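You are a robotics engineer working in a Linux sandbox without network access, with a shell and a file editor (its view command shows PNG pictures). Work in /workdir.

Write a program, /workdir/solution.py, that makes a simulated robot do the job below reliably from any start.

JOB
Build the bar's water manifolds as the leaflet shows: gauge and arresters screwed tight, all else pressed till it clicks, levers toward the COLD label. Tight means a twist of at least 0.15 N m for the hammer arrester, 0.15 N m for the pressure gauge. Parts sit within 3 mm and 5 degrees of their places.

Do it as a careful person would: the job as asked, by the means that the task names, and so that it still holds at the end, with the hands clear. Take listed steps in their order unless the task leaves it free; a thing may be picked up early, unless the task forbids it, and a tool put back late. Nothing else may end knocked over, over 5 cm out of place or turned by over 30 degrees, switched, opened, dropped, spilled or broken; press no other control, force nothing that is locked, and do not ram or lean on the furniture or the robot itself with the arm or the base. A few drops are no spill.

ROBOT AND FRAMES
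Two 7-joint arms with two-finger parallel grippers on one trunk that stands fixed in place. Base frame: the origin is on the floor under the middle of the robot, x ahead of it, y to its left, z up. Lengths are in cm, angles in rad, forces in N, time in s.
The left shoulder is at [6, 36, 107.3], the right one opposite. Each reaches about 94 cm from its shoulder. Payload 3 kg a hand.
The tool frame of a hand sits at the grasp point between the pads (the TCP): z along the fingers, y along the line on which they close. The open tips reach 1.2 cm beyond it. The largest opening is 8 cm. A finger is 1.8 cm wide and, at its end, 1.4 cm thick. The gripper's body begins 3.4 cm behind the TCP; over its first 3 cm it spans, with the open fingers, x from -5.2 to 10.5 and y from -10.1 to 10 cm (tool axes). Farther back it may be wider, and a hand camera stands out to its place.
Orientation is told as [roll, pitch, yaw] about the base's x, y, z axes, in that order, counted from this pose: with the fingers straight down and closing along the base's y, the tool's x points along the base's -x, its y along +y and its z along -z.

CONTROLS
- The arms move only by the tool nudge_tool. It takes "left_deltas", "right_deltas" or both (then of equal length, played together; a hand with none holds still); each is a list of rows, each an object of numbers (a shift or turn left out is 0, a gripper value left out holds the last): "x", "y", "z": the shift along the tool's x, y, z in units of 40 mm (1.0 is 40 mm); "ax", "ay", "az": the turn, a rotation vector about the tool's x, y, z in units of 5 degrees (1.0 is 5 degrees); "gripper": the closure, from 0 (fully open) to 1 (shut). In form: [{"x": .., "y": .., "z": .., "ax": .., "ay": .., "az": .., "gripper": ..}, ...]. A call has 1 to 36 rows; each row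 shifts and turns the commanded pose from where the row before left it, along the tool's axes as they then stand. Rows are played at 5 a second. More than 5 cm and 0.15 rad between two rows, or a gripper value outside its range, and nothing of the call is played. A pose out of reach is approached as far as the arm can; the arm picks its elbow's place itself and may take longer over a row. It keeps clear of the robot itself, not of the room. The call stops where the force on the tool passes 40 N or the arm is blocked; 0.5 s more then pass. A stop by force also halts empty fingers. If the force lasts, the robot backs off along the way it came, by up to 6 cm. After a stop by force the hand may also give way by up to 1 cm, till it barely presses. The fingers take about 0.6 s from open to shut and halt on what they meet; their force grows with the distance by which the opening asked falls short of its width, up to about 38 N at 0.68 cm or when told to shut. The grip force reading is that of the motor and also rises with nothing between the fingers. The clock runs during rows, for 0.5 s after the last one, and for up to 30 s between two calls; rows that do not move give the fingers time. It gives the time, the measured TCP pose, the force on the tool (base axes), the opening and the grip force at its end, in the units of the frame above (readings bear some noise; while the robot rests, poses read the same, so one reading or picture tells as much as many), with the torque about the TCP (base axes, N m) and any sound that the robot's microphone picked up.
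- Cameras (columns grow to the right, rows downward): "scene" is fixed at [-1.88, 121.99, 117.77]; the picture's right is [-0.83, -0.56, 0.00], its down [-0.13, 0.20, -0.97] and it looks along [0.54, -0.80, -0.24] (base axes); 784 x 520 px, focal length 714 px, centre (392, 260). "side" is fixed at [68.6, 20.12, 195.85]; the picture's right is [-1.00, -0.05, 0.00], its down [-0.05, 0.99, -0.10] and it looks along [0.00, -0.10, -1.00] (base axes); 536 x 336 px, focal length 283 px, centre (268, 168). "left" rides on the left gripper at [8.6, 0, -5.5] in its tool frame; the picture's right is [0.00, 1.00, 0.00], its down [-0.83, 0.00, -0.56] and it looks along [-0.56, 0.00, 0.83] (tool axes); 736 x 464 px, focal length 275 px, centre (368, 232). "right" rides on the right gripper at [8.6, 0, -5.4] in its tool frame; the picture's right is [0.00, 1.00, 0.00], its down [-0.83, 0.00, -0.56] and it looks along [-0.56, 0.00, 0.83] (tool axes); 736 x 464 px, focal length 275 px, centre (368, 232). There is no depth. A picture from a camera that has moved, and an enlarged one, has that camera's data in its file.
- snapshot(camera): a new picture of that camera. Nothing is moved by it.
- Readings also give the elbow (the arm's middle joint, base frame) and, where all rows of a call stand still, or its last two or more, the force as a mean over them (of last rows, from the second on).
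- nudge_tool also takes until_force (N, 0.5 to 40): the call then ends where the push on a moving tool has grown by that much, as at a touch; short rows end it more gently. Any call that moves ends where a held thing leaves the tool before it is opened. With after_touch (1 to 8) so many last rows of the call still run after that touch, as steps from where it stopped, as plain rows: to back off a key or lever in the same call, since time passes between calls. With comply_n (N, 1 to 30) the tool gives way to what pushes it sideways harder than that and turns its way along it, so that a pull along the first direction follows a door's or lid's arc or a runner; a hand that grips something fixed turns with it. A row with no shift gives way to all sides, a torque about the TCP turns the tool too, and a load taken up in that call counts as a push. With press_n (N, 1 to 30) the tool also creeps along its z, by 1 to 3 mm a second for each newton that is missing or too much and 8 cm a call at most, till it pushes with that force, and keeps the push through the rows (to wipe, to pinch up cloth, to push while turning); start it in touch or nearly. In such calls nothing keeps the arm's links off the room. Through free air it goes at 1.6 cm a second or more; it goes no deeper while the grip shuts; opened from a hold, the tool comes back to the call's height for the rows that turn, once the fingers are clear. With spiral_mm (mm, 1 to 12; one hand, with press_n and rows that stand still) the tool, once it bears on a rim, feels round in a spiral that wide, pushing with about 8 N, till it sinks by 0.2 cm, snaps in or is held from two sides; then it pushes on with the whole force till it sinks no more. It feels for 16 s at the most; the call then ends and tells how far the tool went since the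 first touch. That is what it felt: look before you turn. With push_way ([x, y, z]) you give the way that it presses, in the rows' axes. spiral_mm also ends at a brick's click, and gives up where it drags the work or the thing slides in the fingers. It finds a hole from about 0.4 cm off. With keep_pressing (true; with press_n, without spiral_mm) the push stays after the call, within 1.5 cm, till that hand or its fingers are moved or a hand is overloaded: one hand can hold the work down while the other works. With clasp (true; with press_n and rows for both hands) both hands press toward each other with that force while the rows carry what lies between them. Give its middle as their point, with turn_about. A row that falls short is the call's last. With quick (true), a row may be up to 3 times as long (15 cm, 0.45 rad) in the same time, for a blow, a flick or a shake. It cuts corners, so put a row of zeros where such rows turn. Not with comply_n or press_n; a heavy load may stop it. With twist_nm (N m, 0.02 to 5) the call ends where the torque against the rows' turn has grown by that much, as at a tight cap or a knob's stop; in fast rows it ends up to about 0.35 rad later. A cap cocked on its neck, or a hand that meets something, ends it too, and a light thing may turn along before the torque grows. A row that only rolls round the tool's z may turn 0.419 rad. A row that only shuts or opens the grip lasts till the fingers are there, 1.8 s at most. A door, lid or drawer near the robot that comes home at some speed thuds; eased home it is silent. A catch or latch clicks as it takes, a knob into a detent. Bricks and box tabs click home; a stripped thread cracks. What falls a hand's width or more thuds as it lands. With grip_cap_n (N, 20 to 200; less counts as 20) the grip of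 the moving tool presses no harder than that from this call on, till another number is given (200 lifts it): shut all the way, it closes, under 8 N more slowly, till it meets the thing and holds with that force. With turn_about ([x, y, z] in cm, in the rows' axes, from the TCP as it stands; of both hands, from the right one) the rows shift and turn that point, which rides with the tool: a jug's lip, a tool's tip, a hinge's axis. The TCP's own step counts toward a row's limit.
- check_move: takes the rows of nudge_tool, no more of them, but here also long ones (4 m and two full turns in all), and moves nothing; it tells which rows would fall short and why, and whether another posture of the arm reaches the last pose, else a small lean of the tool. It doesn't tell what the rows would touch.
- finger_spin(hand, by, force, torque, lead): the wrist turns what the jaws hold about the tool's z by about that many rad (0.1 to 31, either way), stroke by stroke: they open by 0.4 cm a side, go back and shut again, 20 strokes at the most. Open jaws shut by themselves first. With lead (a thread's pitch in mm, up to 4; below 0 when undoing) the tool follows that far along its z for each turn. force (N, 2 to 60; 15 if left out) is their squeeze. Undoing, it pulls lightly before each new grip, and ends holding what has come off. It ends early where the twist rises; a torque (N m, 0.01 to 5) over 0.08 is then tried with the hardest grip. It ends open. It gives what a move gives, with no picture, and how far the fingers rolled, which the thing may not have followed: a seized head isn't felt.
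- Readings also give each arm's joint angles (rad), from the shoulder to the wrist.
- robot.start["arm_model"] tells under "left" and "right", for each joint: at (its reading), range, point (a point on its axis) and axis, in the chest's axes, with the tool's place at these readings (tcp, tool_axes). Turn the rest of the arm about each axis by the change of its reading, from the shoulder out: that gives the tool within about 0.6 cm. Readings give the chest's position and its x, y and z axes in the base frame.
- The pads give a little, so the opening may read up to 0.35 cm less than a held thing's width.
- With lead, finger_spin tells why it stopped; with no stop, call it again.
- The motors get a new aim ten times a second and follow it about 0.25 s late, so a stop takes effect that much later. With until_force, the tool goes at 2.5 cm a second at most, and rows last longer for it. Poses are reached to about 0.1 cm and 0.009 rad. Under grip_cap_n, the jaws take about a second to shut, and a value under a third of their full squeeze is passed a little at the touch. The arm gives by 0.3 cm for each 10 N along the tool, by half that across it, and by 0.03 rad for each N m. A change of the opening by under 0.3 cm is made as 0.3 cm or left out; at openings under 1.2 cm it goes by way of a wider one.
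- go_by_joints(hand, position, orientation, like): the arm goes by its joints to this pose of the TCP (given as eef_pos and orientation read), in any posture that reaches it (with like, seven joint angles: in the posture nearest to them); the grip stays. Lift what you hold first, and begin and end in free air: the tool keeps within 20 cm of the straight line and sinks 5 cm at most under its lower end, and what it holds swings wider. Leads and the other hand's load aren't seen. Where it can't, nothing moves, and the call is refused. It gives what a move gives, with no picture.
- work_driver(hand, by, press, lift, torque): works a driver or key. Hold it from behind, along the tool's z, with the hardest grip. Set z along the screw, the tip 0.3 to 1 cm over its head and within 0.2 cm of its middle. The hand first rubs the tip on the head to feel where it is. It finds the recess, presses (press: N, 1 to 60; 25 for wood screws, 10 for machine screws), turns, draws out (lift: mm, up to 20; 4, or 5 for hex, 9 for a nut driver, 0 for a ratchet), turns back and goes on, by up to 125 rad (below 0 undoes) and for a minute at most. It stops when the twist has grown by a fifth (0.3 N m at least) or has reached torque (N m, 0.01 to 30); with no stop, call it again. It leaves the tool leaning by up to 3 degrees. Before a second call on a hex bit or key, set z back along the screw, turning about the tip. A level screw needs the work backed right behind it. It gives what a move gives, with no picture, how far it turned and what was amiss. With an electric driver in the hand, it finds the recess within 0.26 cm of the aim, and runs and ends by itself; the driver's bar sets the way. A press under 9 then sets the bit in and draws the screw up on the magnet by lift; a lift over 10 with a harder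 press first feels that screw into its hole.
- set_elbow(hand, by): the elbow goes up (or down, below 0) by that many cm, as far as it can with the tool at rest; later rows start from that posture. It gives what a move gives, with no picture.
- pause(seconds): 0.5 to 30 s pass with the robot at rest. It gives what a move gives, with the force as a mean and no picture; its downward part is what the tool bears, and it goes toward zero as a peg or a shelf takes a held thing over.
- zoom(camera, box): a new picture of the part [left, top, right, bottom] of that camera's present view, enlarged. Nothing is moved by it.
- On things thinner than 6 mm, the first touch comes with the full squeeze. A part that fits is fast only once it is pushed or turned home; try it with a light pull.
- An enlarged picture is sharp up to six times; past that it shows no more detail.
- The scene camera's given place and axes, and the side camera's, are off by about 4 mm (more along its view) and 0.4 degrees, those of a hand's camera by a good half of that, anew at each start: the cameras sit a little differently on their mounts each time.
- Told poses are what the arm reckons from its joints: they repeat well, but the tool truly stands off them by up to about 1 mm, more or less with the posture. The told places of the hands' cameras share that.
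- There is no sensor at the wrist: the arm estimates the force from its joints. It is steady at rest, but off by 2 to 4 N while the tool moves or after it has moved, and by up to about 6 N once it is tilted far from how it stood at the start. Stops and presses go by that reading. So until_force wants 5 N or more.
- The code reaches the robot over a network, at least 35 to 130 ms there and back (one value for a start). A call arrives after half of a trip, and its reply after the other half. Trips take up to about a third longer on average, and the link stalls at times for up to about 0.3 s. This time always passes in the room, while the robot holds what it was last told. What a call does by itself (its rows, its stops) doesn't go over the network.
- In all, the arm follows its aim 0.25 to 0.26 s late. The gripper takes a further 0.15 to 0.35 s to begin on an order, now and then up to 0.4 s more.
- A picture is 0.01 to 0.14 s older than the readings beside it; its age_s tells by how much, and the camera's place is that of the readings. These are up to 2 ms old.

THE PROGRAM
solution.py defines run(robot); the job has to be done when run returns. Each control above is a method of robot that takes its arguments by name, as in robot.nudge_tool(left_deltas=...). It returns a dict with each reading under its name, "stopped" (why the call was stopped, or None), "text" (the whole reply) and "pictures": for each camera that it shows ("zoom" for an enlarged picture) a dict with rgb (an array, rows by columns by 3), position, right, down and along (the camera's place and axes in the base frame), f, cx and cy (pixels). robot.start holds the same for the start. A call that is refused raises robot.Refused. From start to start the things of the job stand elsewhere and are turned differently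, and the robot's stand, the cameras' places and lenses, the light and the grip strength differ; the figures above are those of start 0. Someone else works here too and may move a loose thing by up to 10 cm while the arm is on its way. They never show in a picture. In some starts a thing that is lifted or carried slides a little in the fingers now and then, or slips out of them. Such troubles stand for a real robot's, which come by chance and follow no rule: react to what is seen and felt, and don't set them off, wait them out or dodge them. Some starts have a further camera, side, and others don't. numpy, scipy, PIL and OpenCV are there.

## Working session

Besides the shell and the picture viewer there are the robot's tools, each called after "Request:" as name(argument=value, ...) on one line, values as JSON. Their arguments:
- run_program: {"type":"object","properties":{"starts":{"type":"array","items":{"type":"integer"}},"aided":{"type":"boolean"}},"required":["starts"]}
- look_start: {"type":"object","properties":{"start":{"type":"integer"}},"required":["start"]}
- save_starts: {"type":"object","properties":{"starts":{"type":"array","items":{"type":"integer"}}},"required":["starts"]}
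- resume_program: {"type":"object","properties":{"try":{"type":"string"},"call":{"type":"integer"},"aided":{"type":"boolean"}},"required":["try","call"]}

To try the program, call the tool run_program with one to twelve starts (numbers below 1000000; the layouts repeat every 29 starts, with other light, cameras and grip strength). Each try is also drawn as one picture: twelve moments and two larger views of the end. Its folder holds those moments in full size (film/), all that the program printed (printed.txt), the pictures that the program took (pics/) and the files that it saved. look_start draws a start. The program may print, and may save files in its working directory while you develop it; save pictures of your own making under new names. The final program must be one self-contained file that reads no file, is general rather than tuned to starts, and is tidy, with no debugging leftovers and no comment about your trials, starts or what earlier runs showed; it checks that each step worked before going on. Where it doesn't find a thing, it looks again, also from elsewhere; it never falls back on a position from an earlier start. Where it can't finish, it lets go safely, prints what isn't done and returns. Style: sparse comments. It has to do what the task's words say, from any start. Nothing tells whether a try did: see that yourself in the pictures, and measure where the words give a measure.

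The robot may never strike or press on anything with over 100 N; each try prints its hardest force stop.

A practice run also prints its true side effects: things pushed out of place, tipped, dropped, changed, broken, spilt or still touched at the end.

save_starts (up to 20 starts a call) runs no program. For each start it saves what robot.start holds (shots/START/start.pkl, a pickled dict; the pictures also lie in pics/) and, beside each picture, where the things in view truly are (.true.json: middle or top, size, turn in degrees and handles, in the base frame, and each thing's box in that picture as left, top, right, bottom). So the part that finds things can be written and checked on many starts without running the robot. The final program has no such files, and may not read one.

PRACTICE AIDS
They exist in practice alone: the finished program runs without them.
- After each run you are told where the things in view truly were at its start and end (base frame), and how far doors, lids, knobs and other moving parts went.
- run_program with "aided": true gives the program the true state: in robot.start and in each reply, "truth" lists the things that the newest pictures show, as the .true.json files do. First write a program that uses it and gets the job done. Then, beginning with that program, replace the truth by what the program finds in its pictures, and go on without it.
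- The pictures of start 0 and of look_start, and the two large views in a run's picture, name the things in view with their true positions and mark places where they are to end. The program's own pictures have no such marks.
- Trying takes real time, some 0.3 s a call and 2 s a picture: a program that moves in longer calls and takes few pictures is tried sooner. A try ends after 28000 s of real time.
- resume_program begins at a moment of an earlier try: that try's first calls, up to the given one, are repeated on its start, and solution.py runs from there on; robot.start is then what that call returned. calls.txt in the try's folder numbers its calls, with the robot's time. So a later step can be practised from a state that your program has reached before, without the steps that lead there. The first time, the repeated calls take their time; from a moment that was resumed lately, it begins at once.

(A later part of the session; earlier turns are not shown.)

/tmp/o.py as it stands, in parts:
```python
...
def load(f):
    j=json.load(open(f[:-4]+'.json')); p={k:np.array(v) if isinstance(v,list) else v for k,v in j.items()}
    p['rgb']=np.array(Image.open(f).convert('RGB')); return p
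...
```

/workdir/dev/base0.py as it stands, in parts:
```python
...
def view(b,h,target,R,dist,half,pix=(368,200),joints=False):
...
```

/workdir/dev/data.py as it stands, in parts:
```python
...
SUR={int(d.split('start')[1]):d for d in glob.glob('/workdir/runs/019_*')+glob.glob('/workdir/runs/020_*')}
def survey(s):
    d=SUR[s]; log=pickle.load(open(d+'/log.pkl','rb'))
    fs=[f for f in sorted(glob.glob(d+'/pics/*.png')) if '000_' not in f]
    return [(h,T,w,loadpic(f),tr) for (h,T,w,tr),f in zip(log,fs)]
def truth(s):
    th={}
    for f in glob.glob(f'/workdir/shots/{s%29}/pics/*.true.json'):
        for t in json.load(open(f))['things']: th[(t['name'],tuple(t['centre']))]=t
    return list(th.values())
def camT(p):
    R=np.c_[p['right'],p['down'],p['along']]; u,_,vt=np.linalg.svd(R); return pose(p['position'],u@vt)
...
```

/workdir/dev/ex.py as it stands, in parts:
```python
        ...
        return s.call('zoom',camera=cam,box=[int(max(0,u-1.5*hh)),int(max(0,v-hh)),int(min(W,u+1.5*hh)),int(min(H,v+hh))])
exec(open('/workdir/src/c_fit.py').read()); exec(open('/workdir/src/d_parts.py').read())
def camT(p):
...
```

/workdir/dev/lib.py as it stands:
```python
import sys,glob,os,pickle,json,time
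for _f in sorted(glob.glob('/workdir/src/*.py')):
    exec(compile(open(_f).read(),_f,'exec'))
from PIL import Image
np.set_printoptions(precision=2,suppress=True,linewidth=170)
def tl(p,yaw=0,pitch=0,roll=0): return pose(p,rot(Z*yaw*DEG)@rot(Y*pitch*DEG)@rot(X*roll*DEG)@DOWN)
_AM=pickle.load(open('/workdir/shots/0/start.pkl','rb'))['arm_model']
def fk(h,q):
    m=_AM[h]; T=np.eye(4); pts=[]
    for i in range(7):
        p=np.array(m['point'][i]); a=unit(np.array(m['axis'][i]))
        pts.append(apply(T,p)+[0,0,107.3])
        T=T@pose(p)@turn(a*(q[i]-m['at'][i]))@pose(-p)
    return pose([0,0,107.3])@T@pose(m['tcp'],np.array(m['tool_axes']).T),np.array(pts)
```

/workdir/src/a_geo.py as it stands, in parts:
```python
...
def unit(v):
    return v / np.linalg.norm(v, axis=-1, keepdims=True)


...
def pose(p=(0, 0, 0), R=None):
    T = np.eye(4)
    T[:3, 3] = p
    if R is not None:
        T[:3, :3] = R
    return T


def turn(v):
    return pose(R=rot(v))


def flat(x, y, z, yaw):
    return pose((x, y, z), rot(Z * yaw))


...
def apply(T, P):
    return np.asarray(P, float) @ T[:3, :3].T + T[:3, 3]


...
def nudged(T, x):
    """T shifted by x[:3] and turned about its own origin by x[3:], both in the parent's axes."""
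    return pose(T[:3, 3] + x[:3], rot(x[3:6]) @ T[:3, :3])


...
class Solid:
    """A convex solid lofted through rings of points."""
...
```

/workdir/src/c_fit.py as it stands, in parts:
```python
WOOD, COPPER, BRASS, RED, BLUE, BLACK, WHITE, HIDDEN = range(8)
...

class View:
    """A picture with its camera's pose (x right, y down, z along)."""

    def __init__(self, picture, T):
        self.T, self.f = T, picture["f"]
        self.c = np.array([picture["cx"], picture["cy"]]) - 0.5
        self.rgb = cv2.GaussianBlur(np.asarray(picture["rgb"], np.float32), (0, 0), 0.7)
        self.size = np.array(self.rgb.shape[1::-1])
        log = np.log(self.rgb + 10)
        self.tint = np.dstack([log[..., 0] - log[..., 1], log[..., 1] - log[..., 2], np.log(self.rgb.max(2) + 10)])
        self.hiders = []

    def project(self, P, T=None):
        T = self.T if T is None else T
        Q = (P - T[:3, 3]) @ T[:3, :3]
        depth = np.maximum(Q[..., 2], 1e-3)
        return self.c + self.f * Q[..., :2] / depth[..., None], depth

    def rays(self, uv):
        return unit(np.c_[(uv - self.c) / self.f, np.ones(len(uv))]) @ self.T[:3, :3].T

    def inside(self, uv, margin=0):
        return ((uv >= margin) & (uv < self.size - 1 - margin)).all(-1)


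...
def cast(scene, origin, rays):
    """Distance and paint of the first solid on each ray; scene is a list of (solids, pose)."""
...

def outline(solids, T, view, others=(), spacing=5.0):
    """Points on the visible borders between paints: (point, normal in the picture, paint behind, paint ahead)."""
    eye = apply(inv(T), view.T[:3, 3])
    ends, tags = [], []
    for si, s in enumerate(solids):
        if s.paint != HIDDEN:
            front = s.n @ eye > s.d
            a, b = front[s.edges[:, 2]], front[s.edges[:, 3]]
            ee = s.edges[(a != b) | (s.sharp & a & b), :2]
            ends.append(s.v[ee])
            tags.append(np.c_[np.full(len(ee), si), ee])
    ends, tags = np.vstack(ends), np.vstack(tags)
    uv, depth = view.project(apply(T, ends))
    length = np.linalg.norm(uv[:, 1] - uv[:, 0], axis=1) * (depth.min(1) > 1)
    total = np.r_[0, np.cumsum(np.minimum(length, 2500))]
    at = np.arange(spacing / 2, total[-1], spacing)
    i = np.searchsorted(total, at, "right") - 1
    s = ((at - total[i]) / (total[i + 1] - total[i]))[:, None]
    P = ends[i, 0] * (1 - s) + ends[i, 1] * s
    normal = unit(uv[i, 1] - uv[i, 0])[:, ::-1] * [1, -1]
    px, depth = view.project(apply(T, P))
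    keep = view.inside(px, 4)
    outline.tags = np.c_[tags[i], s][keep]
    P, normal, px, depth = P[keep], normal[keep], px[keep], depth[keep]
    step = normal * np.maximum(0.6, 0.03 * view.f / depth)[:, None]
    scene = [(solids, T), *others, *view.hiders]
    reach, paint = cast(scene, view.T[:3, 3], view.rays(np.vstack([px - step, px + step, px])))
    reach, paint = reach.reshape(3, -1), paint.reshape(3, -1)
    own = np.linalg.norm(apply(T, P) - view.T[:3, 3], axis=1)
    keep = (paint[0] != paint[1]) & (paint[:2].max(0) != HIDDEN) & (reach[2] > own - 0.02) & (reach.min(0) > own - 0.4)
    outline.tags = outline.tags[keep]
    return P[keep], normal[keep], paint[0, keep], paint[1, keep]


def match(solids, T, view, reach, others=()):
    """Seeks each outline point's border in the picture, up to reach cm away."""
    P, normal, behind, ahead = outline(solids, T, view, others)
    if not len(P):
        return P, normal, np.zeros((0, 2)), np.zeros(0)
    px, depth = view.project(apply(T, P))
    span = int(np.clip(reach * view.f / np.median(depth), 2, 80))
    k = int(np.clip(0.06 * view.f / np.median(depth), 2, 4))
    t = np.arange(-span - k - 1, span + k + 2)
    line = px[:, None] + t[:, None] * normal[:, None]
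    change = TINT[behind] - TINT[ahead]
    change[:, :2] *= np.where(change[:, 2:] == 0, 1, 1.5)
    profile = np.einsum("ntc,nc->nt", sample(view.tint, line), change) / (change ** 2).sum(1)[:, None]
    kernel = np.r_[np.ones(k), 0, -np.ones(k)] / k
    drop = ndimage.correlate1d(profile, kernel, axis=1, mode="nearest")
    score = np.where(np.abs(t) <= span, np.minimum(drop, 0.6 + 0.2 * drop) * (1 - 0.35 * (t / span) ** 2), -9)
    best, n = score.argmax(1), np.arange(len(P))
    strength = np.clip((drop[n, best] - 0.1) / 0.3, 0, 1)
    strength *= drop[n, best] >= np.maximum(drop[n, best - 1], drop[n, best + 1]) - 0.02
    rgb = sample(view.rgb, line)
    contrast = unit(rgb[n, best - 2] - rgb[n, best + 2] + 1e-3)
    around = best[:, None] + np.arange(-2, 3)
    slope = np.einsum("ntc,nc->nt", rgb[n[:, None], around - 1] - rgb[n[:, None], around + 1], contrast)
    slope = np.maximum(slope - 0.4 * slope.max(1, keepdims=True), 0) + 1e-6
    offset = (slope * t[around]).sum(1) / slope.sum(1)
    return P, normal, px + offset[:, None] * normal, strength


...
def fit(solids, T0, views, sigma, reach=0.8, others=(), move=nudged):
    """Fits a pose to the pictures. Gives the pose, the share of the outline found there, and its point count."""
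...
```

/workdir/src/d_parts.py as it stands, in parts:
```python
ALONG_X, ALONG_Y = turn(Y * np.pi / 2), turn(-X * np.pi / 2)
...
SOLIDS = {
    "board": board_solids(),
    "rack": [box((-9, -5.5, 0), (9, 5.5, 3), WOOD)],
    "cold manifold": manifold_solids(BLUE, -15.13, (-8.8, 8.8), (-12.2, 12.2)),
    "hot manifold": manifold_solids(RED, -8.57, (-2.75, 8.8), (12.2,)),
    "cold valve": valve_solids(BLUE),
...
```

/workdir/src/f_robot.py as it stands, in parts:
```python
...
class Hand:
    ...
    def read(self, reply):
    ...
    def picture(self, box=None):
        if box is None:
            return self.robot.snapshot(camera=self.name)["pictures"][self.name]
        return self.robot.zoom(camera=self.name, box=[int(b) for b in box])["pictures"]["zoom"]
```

View /tmp/a.png

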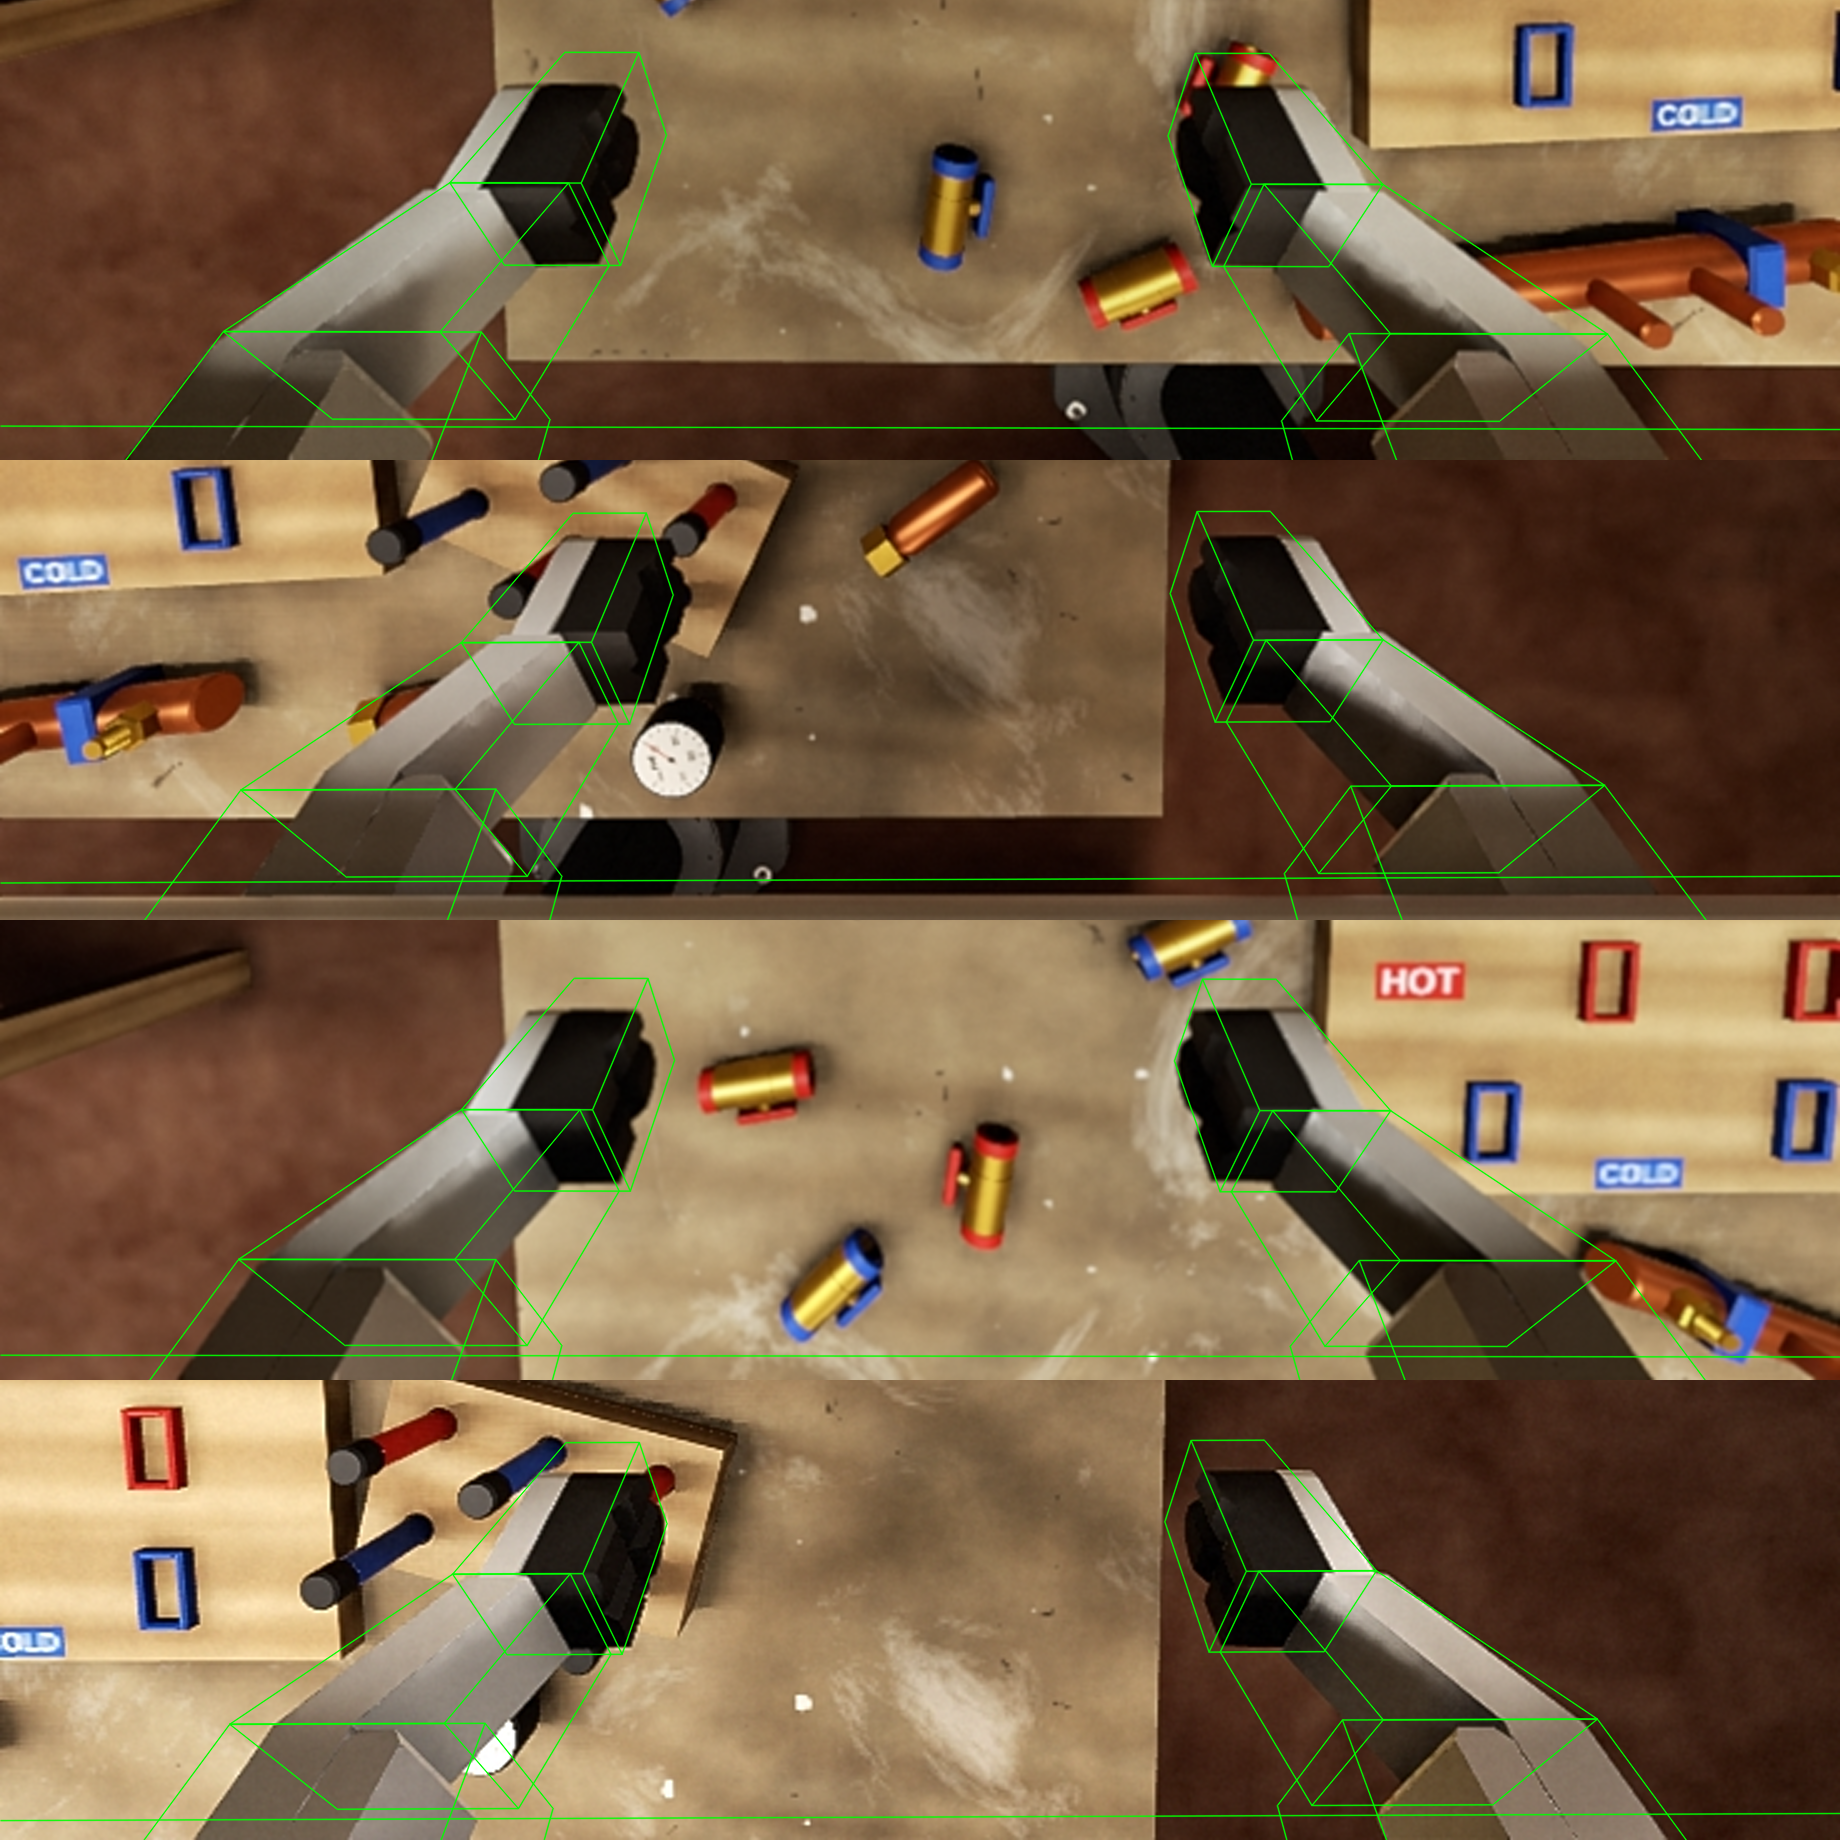

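```bash
cd /workdir; python - <<'EOF'
import re
s=open('src/c_fit.py').read()
old=s[s.index('def outline('):s.index('def match(')]
new='''def outline(solids, T, view, others=(), spacing=5.0):
    """Points on the visible borders between paints: (point, normal in the picture, paint behind, paint ahead)."""
    eye, ends = apply(inv(T), view.T[:3, 3]), []
    for s in solids:
        if s.paint != HIDDEN:
            front = s.n @ eye > s.d
            a, b = front[s.edges[:, 2]], front[s.edges[:, 3]]
            ends.append(s.v[s.edges[(a != b) | (s.sharp & a & b), :2]])
    ends = np.vstack(ends)
    uv, depth = view.project(apply(T, ends))
    length = np.linalg.norm(uv[:, 1] - uv[:, 0], axis=1) * (depth.min(1) > 1)
    total = np.r_[0, np.cumsum(np.minimum(length, 2500))]
    at = np.arange(spacing / 2, total[-1], spacing)
    i = np.searchsorted(total, at, "right") - 1
    s = ((at - total[i]) / (total[i + 1] - total[i]))[:, None]
    P = ends[i, 0] * (1 - s) + ends[i, 1] * s
    normal = unit(uv[i, 1] - uv[i, 0])[:, ::-1] * [1, -1]
    px, depth = view.project(apply(T, P))
    keep = view.inside(px, 4)
    P, normal, px, depth = P[keep], normal[keep], px[keep], depth[keep]
    step = normal * np.maximum(0.6, 0.03 * view.f / depth)[:, None]
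    scene = [(solids, T), *others, *view.hiders]
    reach, paint = cast(scene, view.T[:3, 3], view.rays(np.vstack([px - step, px + step])))
    reach, paint = reach.reshape(2, -1), paint.reshape(2, -1)
    own = np.linalg.norm(apply(T, P) - view.T[:3, 3], axis=1)
    keep = (paint[0] != paint[1]) & (paint.max(0) != HIDDEN) & (np.abs(reach.min(0) - own) < 0.9)
    return P[keep], normal[keep], paint[0, keep], paint[1, keep]


'''
s=s.replace(old,new); open('src/c_fit.py','w').write(s)
EOF
cat >> src/d_parts.py <<'EOF'


def finger_solids(width):
    def ring(z, x, inner, outer):
        return [(x, inner, z), (-x, inner, z), (-x, outer, z), (x, outer, z)]

    rings = ((ring(1.35, 1.05, -0.2, 1.3), ring(-0.8, 1.05, -0.2, 1.7)),
             (ring(-0.8, 1.05, 0, 1.7), ring(-2.4, 1.2, 0.4, 2.9)),
             (ring(-2.4, 1.2, 0.1, 2.9), ring(-4.4, 1.2, -0.1, 2.9)))
    return [Solid(r, HIDDEN, turn(Z * a) @ pose(Y * width / 2)) for r in rings for a in (0, np.pi)] + [PALM]


PALM = box((-1.9, -10.2, -5), (1.9, 10.2, -3.4), HIDDEN)
EOF
cat > /tmp/t.py <<'EOF'
exec(open('/workdir/dev/data.py').read())
VAL=np.c_[np.cross([np.cos(14*DEG),0,-np.sin(14*DEG)],[0,-1,0]),[np.cos(14*DEG),0,-np.sin(14*DEG)],[0,-1,0]]
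def planar(T0,x): return nudged(T0,np.r_[x[0],x[1],0,0,0,x[2]])
rows=[]
for s in sorted(SUR):
    S=survey(s); V=[]
    for h,T,w,p,tr in S:
        v=View(p,camT(p)); v.hiders=[(finger_solids(w),T)]; V.append(v)
    far=[V[i] for i in (0,1,5,6,7,8,12,13)]
    sc=[]; out=[]
    for t in truth(s):
        c=np.array(t['centre']); y=t['yaw']*DEG; n=t['name']; cand=[]
        if 'valve' in n:
            for k in (0,1):
                a=y+k*np.pi; cand.append((n,pose(np.r_[c[:2]-.62*np.array([np.cos(a),np.sin(a)]),75.25],rot(Z*a)@VAL)))
        elif n=='manifold board': cand=[('board',flat(c[0],c[1],74,y))]
        elif n=='cold manifold': cand=[(n,flat(c[0],c[1],74,y))]
        elif n=='hot manifold':
            if t['tilt']<5: cand=[(n,flat(c[0],c[1],74,y)@pose([-3.28,0,0]))]
            else: cand=[(n,flat(c[0],c[1],75.8,y)@turn(X*k*np.pi/2)@pose([-3.28,0,-3.3])) for k in(1,-1)]
        elif 'arrester' in n: cand=[('arrester',flat(c[0],c[1],75.3,y+k*np.pi)@ALONG_X@pose([0,0,-4.1])) for k in(0,1)]
        else: cand=[(k+' stub',flat(c[0],c[1],74.8,0)) for k in('cold','hot')]
        r=[fit(SOLIDS[k],T,far,[.5,.5,.05],.8,move=planar)+(k,) for k,T in cand]
        i=int(np.argmax([x[1] for x in r])); T,q,m,k=r[i]; sc.append((SOLIDS[k],T))
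        if 'stub' not in k: out.append('%s%d:%.2f/%.2f'%(k[0]+k.split()[-1][0],i,q,r[-1-i][1]))
    print(s,' '.join(out))
    for vi,v in enumerate(V):
        g=np.mgrid[0:736:2,0:464:2].reshape(2,-1).T.astype(float); R=v.rays(g)
        d,pa=cast(sc+v.hiders,v.T[:3,3],R)
        P=v.T[:3,3]+R*((74-v.T[2,3])/R[:,2])[:,None]
        tb=np.isinf(d)&(P[:,0]>58)&(P[:,0]<85)&(np.abs(P[:,1]-10)<45)&(R[:,2]<0)
        lab=np.where(np.isinf(d),np.where(tb,0,9),np.where(pa==0,8,pa)).reshape(368,232)
        core=(ndimage.minimum_filter(lab,3)==ndimage.maximum_filter(lab,3)).ravel(); lab=lab.ravel()
        t=v.tint[g[:,1].astype(int),g[:,0].astype(int)]; ref=np.median(t[tb],0)
        for l in (0,1,2,3,4,5,8):
            i=np.flatnonzero(core&(lab==l)); i=np.random.permutation(i)[:300]
            rows.append(np.c_[np.full(len(i),s),np.full(len(i),vi),np.full(len(i),l),t[i],np.tile(ref,(len(i),1))])
np.save('/tmp/rows.npy',np.vstack(rows))
EOF
time python /tmp/t.py
```

```text
0 bb0:0.27/0.27 hm0:0.20/0.08 hv0:0.22/0.16 hv0:0.32/0.20 hv0:0.29/0.09 aa1:0.18/0.17 cm0:0.19/0.19 cv0:0.30/0.12 cv0:0.28/0.14 cv0:0.31/0.24
1 bb0:0.50/0.50 hm0:0.41/0.08 hv0:0.43/0.10 hv0:0.45/0.21 hv0:0.44/0.17 aa0:0.35/0.29 cm0:0.28/0.28 cv0:0.40/0.09 cv0:0.44/0.11 cv0:0.43/0.14
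2 bb0:0.19/0.19 hm0:0.19/0.07 hv0:0.22/0.13 hv0:0.20/0.11 hv0:0.28/0.18 aa0:0.23/0.17 cm0:0.24/0.24 cv0:0.15/0.09 cv0:0.21/0.13 cv0:0.20/0.14
3 bb0:0.37/0.37 hm0:0.29/0.09 hv0:0.36/0.10 hv0:0.37/0.15 hv0:0.30/0.08 aa1:0.28/0.27 cm0:0.36/0.36 cv0:0.48/0.14 cv0:0.36/0.16 cv0:0.37/0.18
9 bb0:0.31/0.31 hm0:0.35/0.08 hv0:0.38/0.13 hv0:0.39/0.08 hv0:0.27/0.17 aa0:0.24/0.19 cm0:0.24/0.24 cv0:0.31/0.07 cv0:0.45/0.15 cv0:0.32/0.18
10 bb0:0.21/0.21 hm0:0.19/0.06 hv0:0.31/0.12 hv0:0.24/0.09 hv0:0.34/0.13 aa0:0.27/0.21 cm0:0.21/0.21 cv0:0.16/0.11 cv0:0.23/0.12 cv0:0.44/0.11
11 bb0:0.34/0.34 hm0:0.29/0.29 hv0:0.30/0.12 hv0:0.47/0.21 hv0:0.37/0.19 aa1:0.20/0.20 cm0:0.29/0.29 cv0:0.30/0.15 cv0:0.48/0.14 cv0:0.44/0.18
12 bb0:0.30/0.30 hm0:0.25/0.08 hv0:0.39/0.08 hv0:0.31/0.14 hv0:0.39/0.17 aa1:0.27/0.26 cm0:0.23/0.23 cv0:0.38/0.16 cv0:0.37/0.12 cv0:0.35/0.14
14 bb0:0.39/0.39 hm0:0.18/0.06 hv0:0.38/0.17 hv0:0.37/0.20 hv0:0.28/0.14 aa0:0.25/0.24 cm0:0.28/0.28 cv0:0.34/0.13 cv0:0.24/0.08 cv0:0.28/0.21
15 bb0:0.25/0.25 hm0:0.36/0.07 hv0:0.32/0.08 hv0:0.19/0.07 hv0:0.34/0.06 aa0:0.29/0.24 cm0:0.28/0.28 cv0:0.46/0.09 cv0:0.38/0.10 cv0:0.35/0.14
16 bb0:0.36/0.36 hm0:0.33/0.11 hv0:0.33/0.07 hv0:0.35/0.08 hv0:0.29/0.11 aa1:0.29/0.24 cm0:0.22/0.22 cv0:0.36/0.11 cv0:0.25/0.11 cv0:0.24/0.08
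17 bb0:0.43/0.43 hm0:0.38/0.08 hv0:0.45/0.14 hv0:0.34/0.18 hv0:0.54/0.16 aa0:0.27/0.26 cm0:0.31/0.31 cv0:0.36/0.11 cv0:0.36/0.11 cv0:0.40/0.11
18 bb0:0.34/0.34 hm0:0.30/0.07 hv0:0.26/0.12 hv0:0.35/0.07 hv0:0.26/0.23 aa0:0.06/0.03 cm0:0.28/0.28 cv0:0.23/0.13 cv0:0.26/0.12 cv0:0.29/0.17
20 bb0:0.52/0.52 hm0:0.37/0.08 hv0:0.39/0.21 hv0:0.39/0.10 hv0:0.42/0.12 aa0:0.38/0.34 cm0:0.40/0.40 cv0:0.41/0.12 cv0:0.51/0.16 cv0:0.40/0.20
21 bb0:0.43/0.43 hm0:0.24/0.07 hv0:0.41/0.15 hv0:0.32/0.30 hv0:0.44/0.23 aa0:0.36/0.29 cm0:0.28/0.28 cv0:0.48/0.23 cv0:0.32/0.11 cv0:0.29/0.11
22 bb0:0.36/0.36 hm0:0.38/0.03 hv0:0.28/0.08 hv0:0.36/0.11 hv0:0.22/0.15 aa0:0.21/0.18 cm0:0.28/0.28 cv0:0.33/0.10 cv0:0.27/0.08 cv0:0.30/0.08
real	0m42.653s
user	0m57.865s
sys	0m0.330s
```

```bash
cd /workdir; cat > /tmp/t2.py <<'EOF'
import numpy as np,cv2
from PIL import Image
np.set_printoptions(precision=2,suppress=True,linewidth=170)
R=np.load('/tmp/rows.npy'); l=R[:,2]; t=R[:,3:6]; ref=R[:,6:9]
print('ref',np.percentile(ref,[0,5,50,95,100],axis=0))
col={0:(120,120,120),1:(255,128,0),2:(255,255,0),3:(255,0,0),4:(60,100,255),5:(0,255,0),8:(255,255,255)}
u=t-ref
for k in col: print(k,(l==k).sum(),np.percentile(u[l==k],[2,16,50,84,98],axis=0).T.ravel())
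im=np.zeros((700,2100,3),np.uint8); i=np.random.permutation(len(R))[:150000]
for j,(a,b,ra,rb) in enumerate([(0,1,(-1.8,2),(-1.8,1.8)),(0,2,(-1.8,2),(-3,1)),(1,2,(-1.8,1.8),(-3,1))]):
    x=np.clip((u[i,a]-ra[0])/(ra[1]-ra[0])*700,0,699).astype(int)+700*j; y=699-np.clip((u[i,b]-rb[0])/(rb[1]-rb[0])*700,0,699).astype(int)
    im[y,x]=[col[k] for k in l[i]]
Image.fromarray(im).save('/tmp/a.png')
EOF
python /tmp/t2.py
```

```text
ref [[0.1  0.2  4.75]
 [0.14 0.22 4.95]
 [0.2  0.32 5.15]
 [0.27 0.39 5.35]
 [0.29 0.42 5.47]]
0 67200 [-0.1  -0.04 -0.    0.03  0.19 -0.13 -0.04 -0.    0.03  0.23 -0.83 -0.21  0.    0.13  0.26]
1 65254 [-0.1   0.19  0.56  0.75  0.95 -0.07  0.19  0.43  0.65  0.8  -0.8  -0.44 -0.11  0.27  0.48]
2 58707 [-0.21 -0.08  0.12  0.3   0.69 -0.12  0.32  0.72  1.04  1.25 -0.83 -0.35  0.05  0.34  0.5 ]
3 56634 [-0.1   0.13  0.92  1.58  1.79 -0.32 -0.21 -0.08  0.09  0.29 -0.97 -0.41  0.15  0.35  0.51]
4 59046 [-0.79 -0.64 -0.42 -0.04  0.5  -1.22 -1.07 -0.87 -0.39  0.12 -1.91 -1.07 -0.11  0.23  0.41]
5 18003 [-0.13 -0.1  -0.02  0.12  0.67 -0.52 -0.24 -0.19 -0.07  0.09 -2.3  -2.06 -1.36 -0.69 -0.03]
8 67200 [-0.12 -0.06 -0.02  0.05  0.2  -0.05  0.01  0.07  0.12  0.28 -0.82  0.12  0.23  0.32  0.43]
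```

View /tmp/a.png

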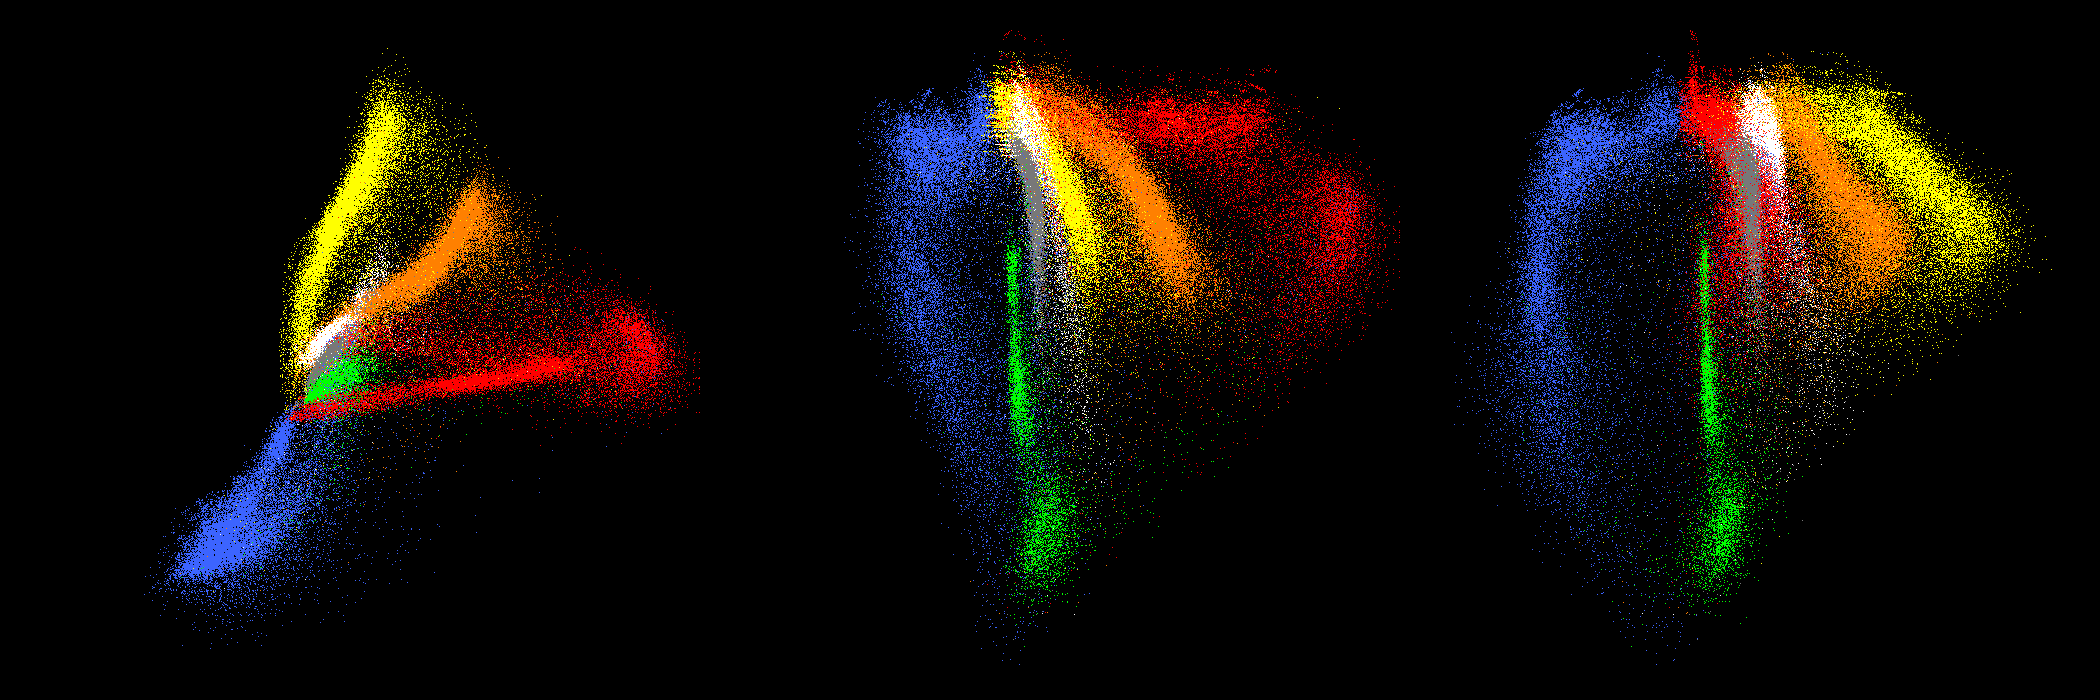

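```bash
cd /workdir; python - <<'EOF'
s=open('src/c_fit.py').read()
old=s[s.index('class View:'):s.index('    def project(')]
new='''def likeness(tint):
    """How much each pixel looks like each paint, judged against the bench's wood."""
    some = tint[::6, ::6].reshape(-1, 3)
    wood = some[(np.abs(some - (0.2, 0.33, 5.2)) < (0.15, 0.18, 0.7)).all(1)]
    a, b, light = np.moveaxis(tint - np.median(np.vstack([wood, [(0.2, 0.33, 5.2)] * 50]), 0).astype(np.float32), 2, 0)
    rules = ([a * 0 - 1], [a + 0.3 * light - 0.22, b - 0.3 * a, 0.3 + a - b], [b - a - 0.27],
             [a + 0.3 * light - 0.38, 0.3 * a - b], [-0.48 - b], [-0.12 - 0.3 * light, -0.06 - b, b + 0.48, 0.25 - a],
             [0.05 + 0.4 * light, -0.15 - b, b + 0.48, 0.03 - a])
    return np.array([np.clip(128 + 1500 * np.min(rule, 0), 0, 255) for rule in rules], np.uint8)


class View:
    """A picture with its camera's pose (x right, y down, z along) and the solids that hide parts of it."""

    def __init__(self, picture, mount=np.eye(4), hiders=()):
        axes = Rotation.from_matrix(np.c_[picture["right"], picture["down"], picture["along"]])
        self.told = pose(picture["position"], axes.as_matrix())
        self.T, self.f, self.hiders = self.told @ mount, picture["f"], list(hiders)
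        self.c = np.array([picture["cx"], picture["cy"]]) - 0.5
        self.rgb = cv2.GaussianBlur(np.asarray(picture["rgb"], np.float32), (0, 0), 0.7)
        self.size = np.array(self.rgb.shape[1::-1])
        log = np.log(self.rgb + 10)
        self.tint = np.dstack([log[..., 0] - log[..., 1], log[..., 1] - log[..., 2], log.max(2)])
        self.like = likeness(self.tint)

'''
s=s.replace(old,new); open('src/c_fit.py','w').write(s)
EOF
cat > /tmp/t.py <<'EOF'
exec(open('/workdir/dev/data.py').read())
COL=np.array([(0,0,0),(255,128,0),(255,255,0),(255,0,0),(40,80,255),(0,255,0),(255,255,255)])
ims=[]
for s,k in((0,12),(9,1),(14,5),(21,9)):
    h,T,w,p,tr=survey(s)[k]; t=time.time(); v=View(p); print(time.time()-t)
    ims.append(np.hstack([p['rgb'],np.clip(np.einsum('kij,kc->ijc',v.like/255,COL),0,255).astype(np.uint8)]))
Image.fromarray(np.vstack(ims)).save('/tmp/a.png')
EOF
python /tmp/t.py
```

```text
0.03447842597961426
0.027875185012817383
0.028891801834106445
0.025948524475097656
```

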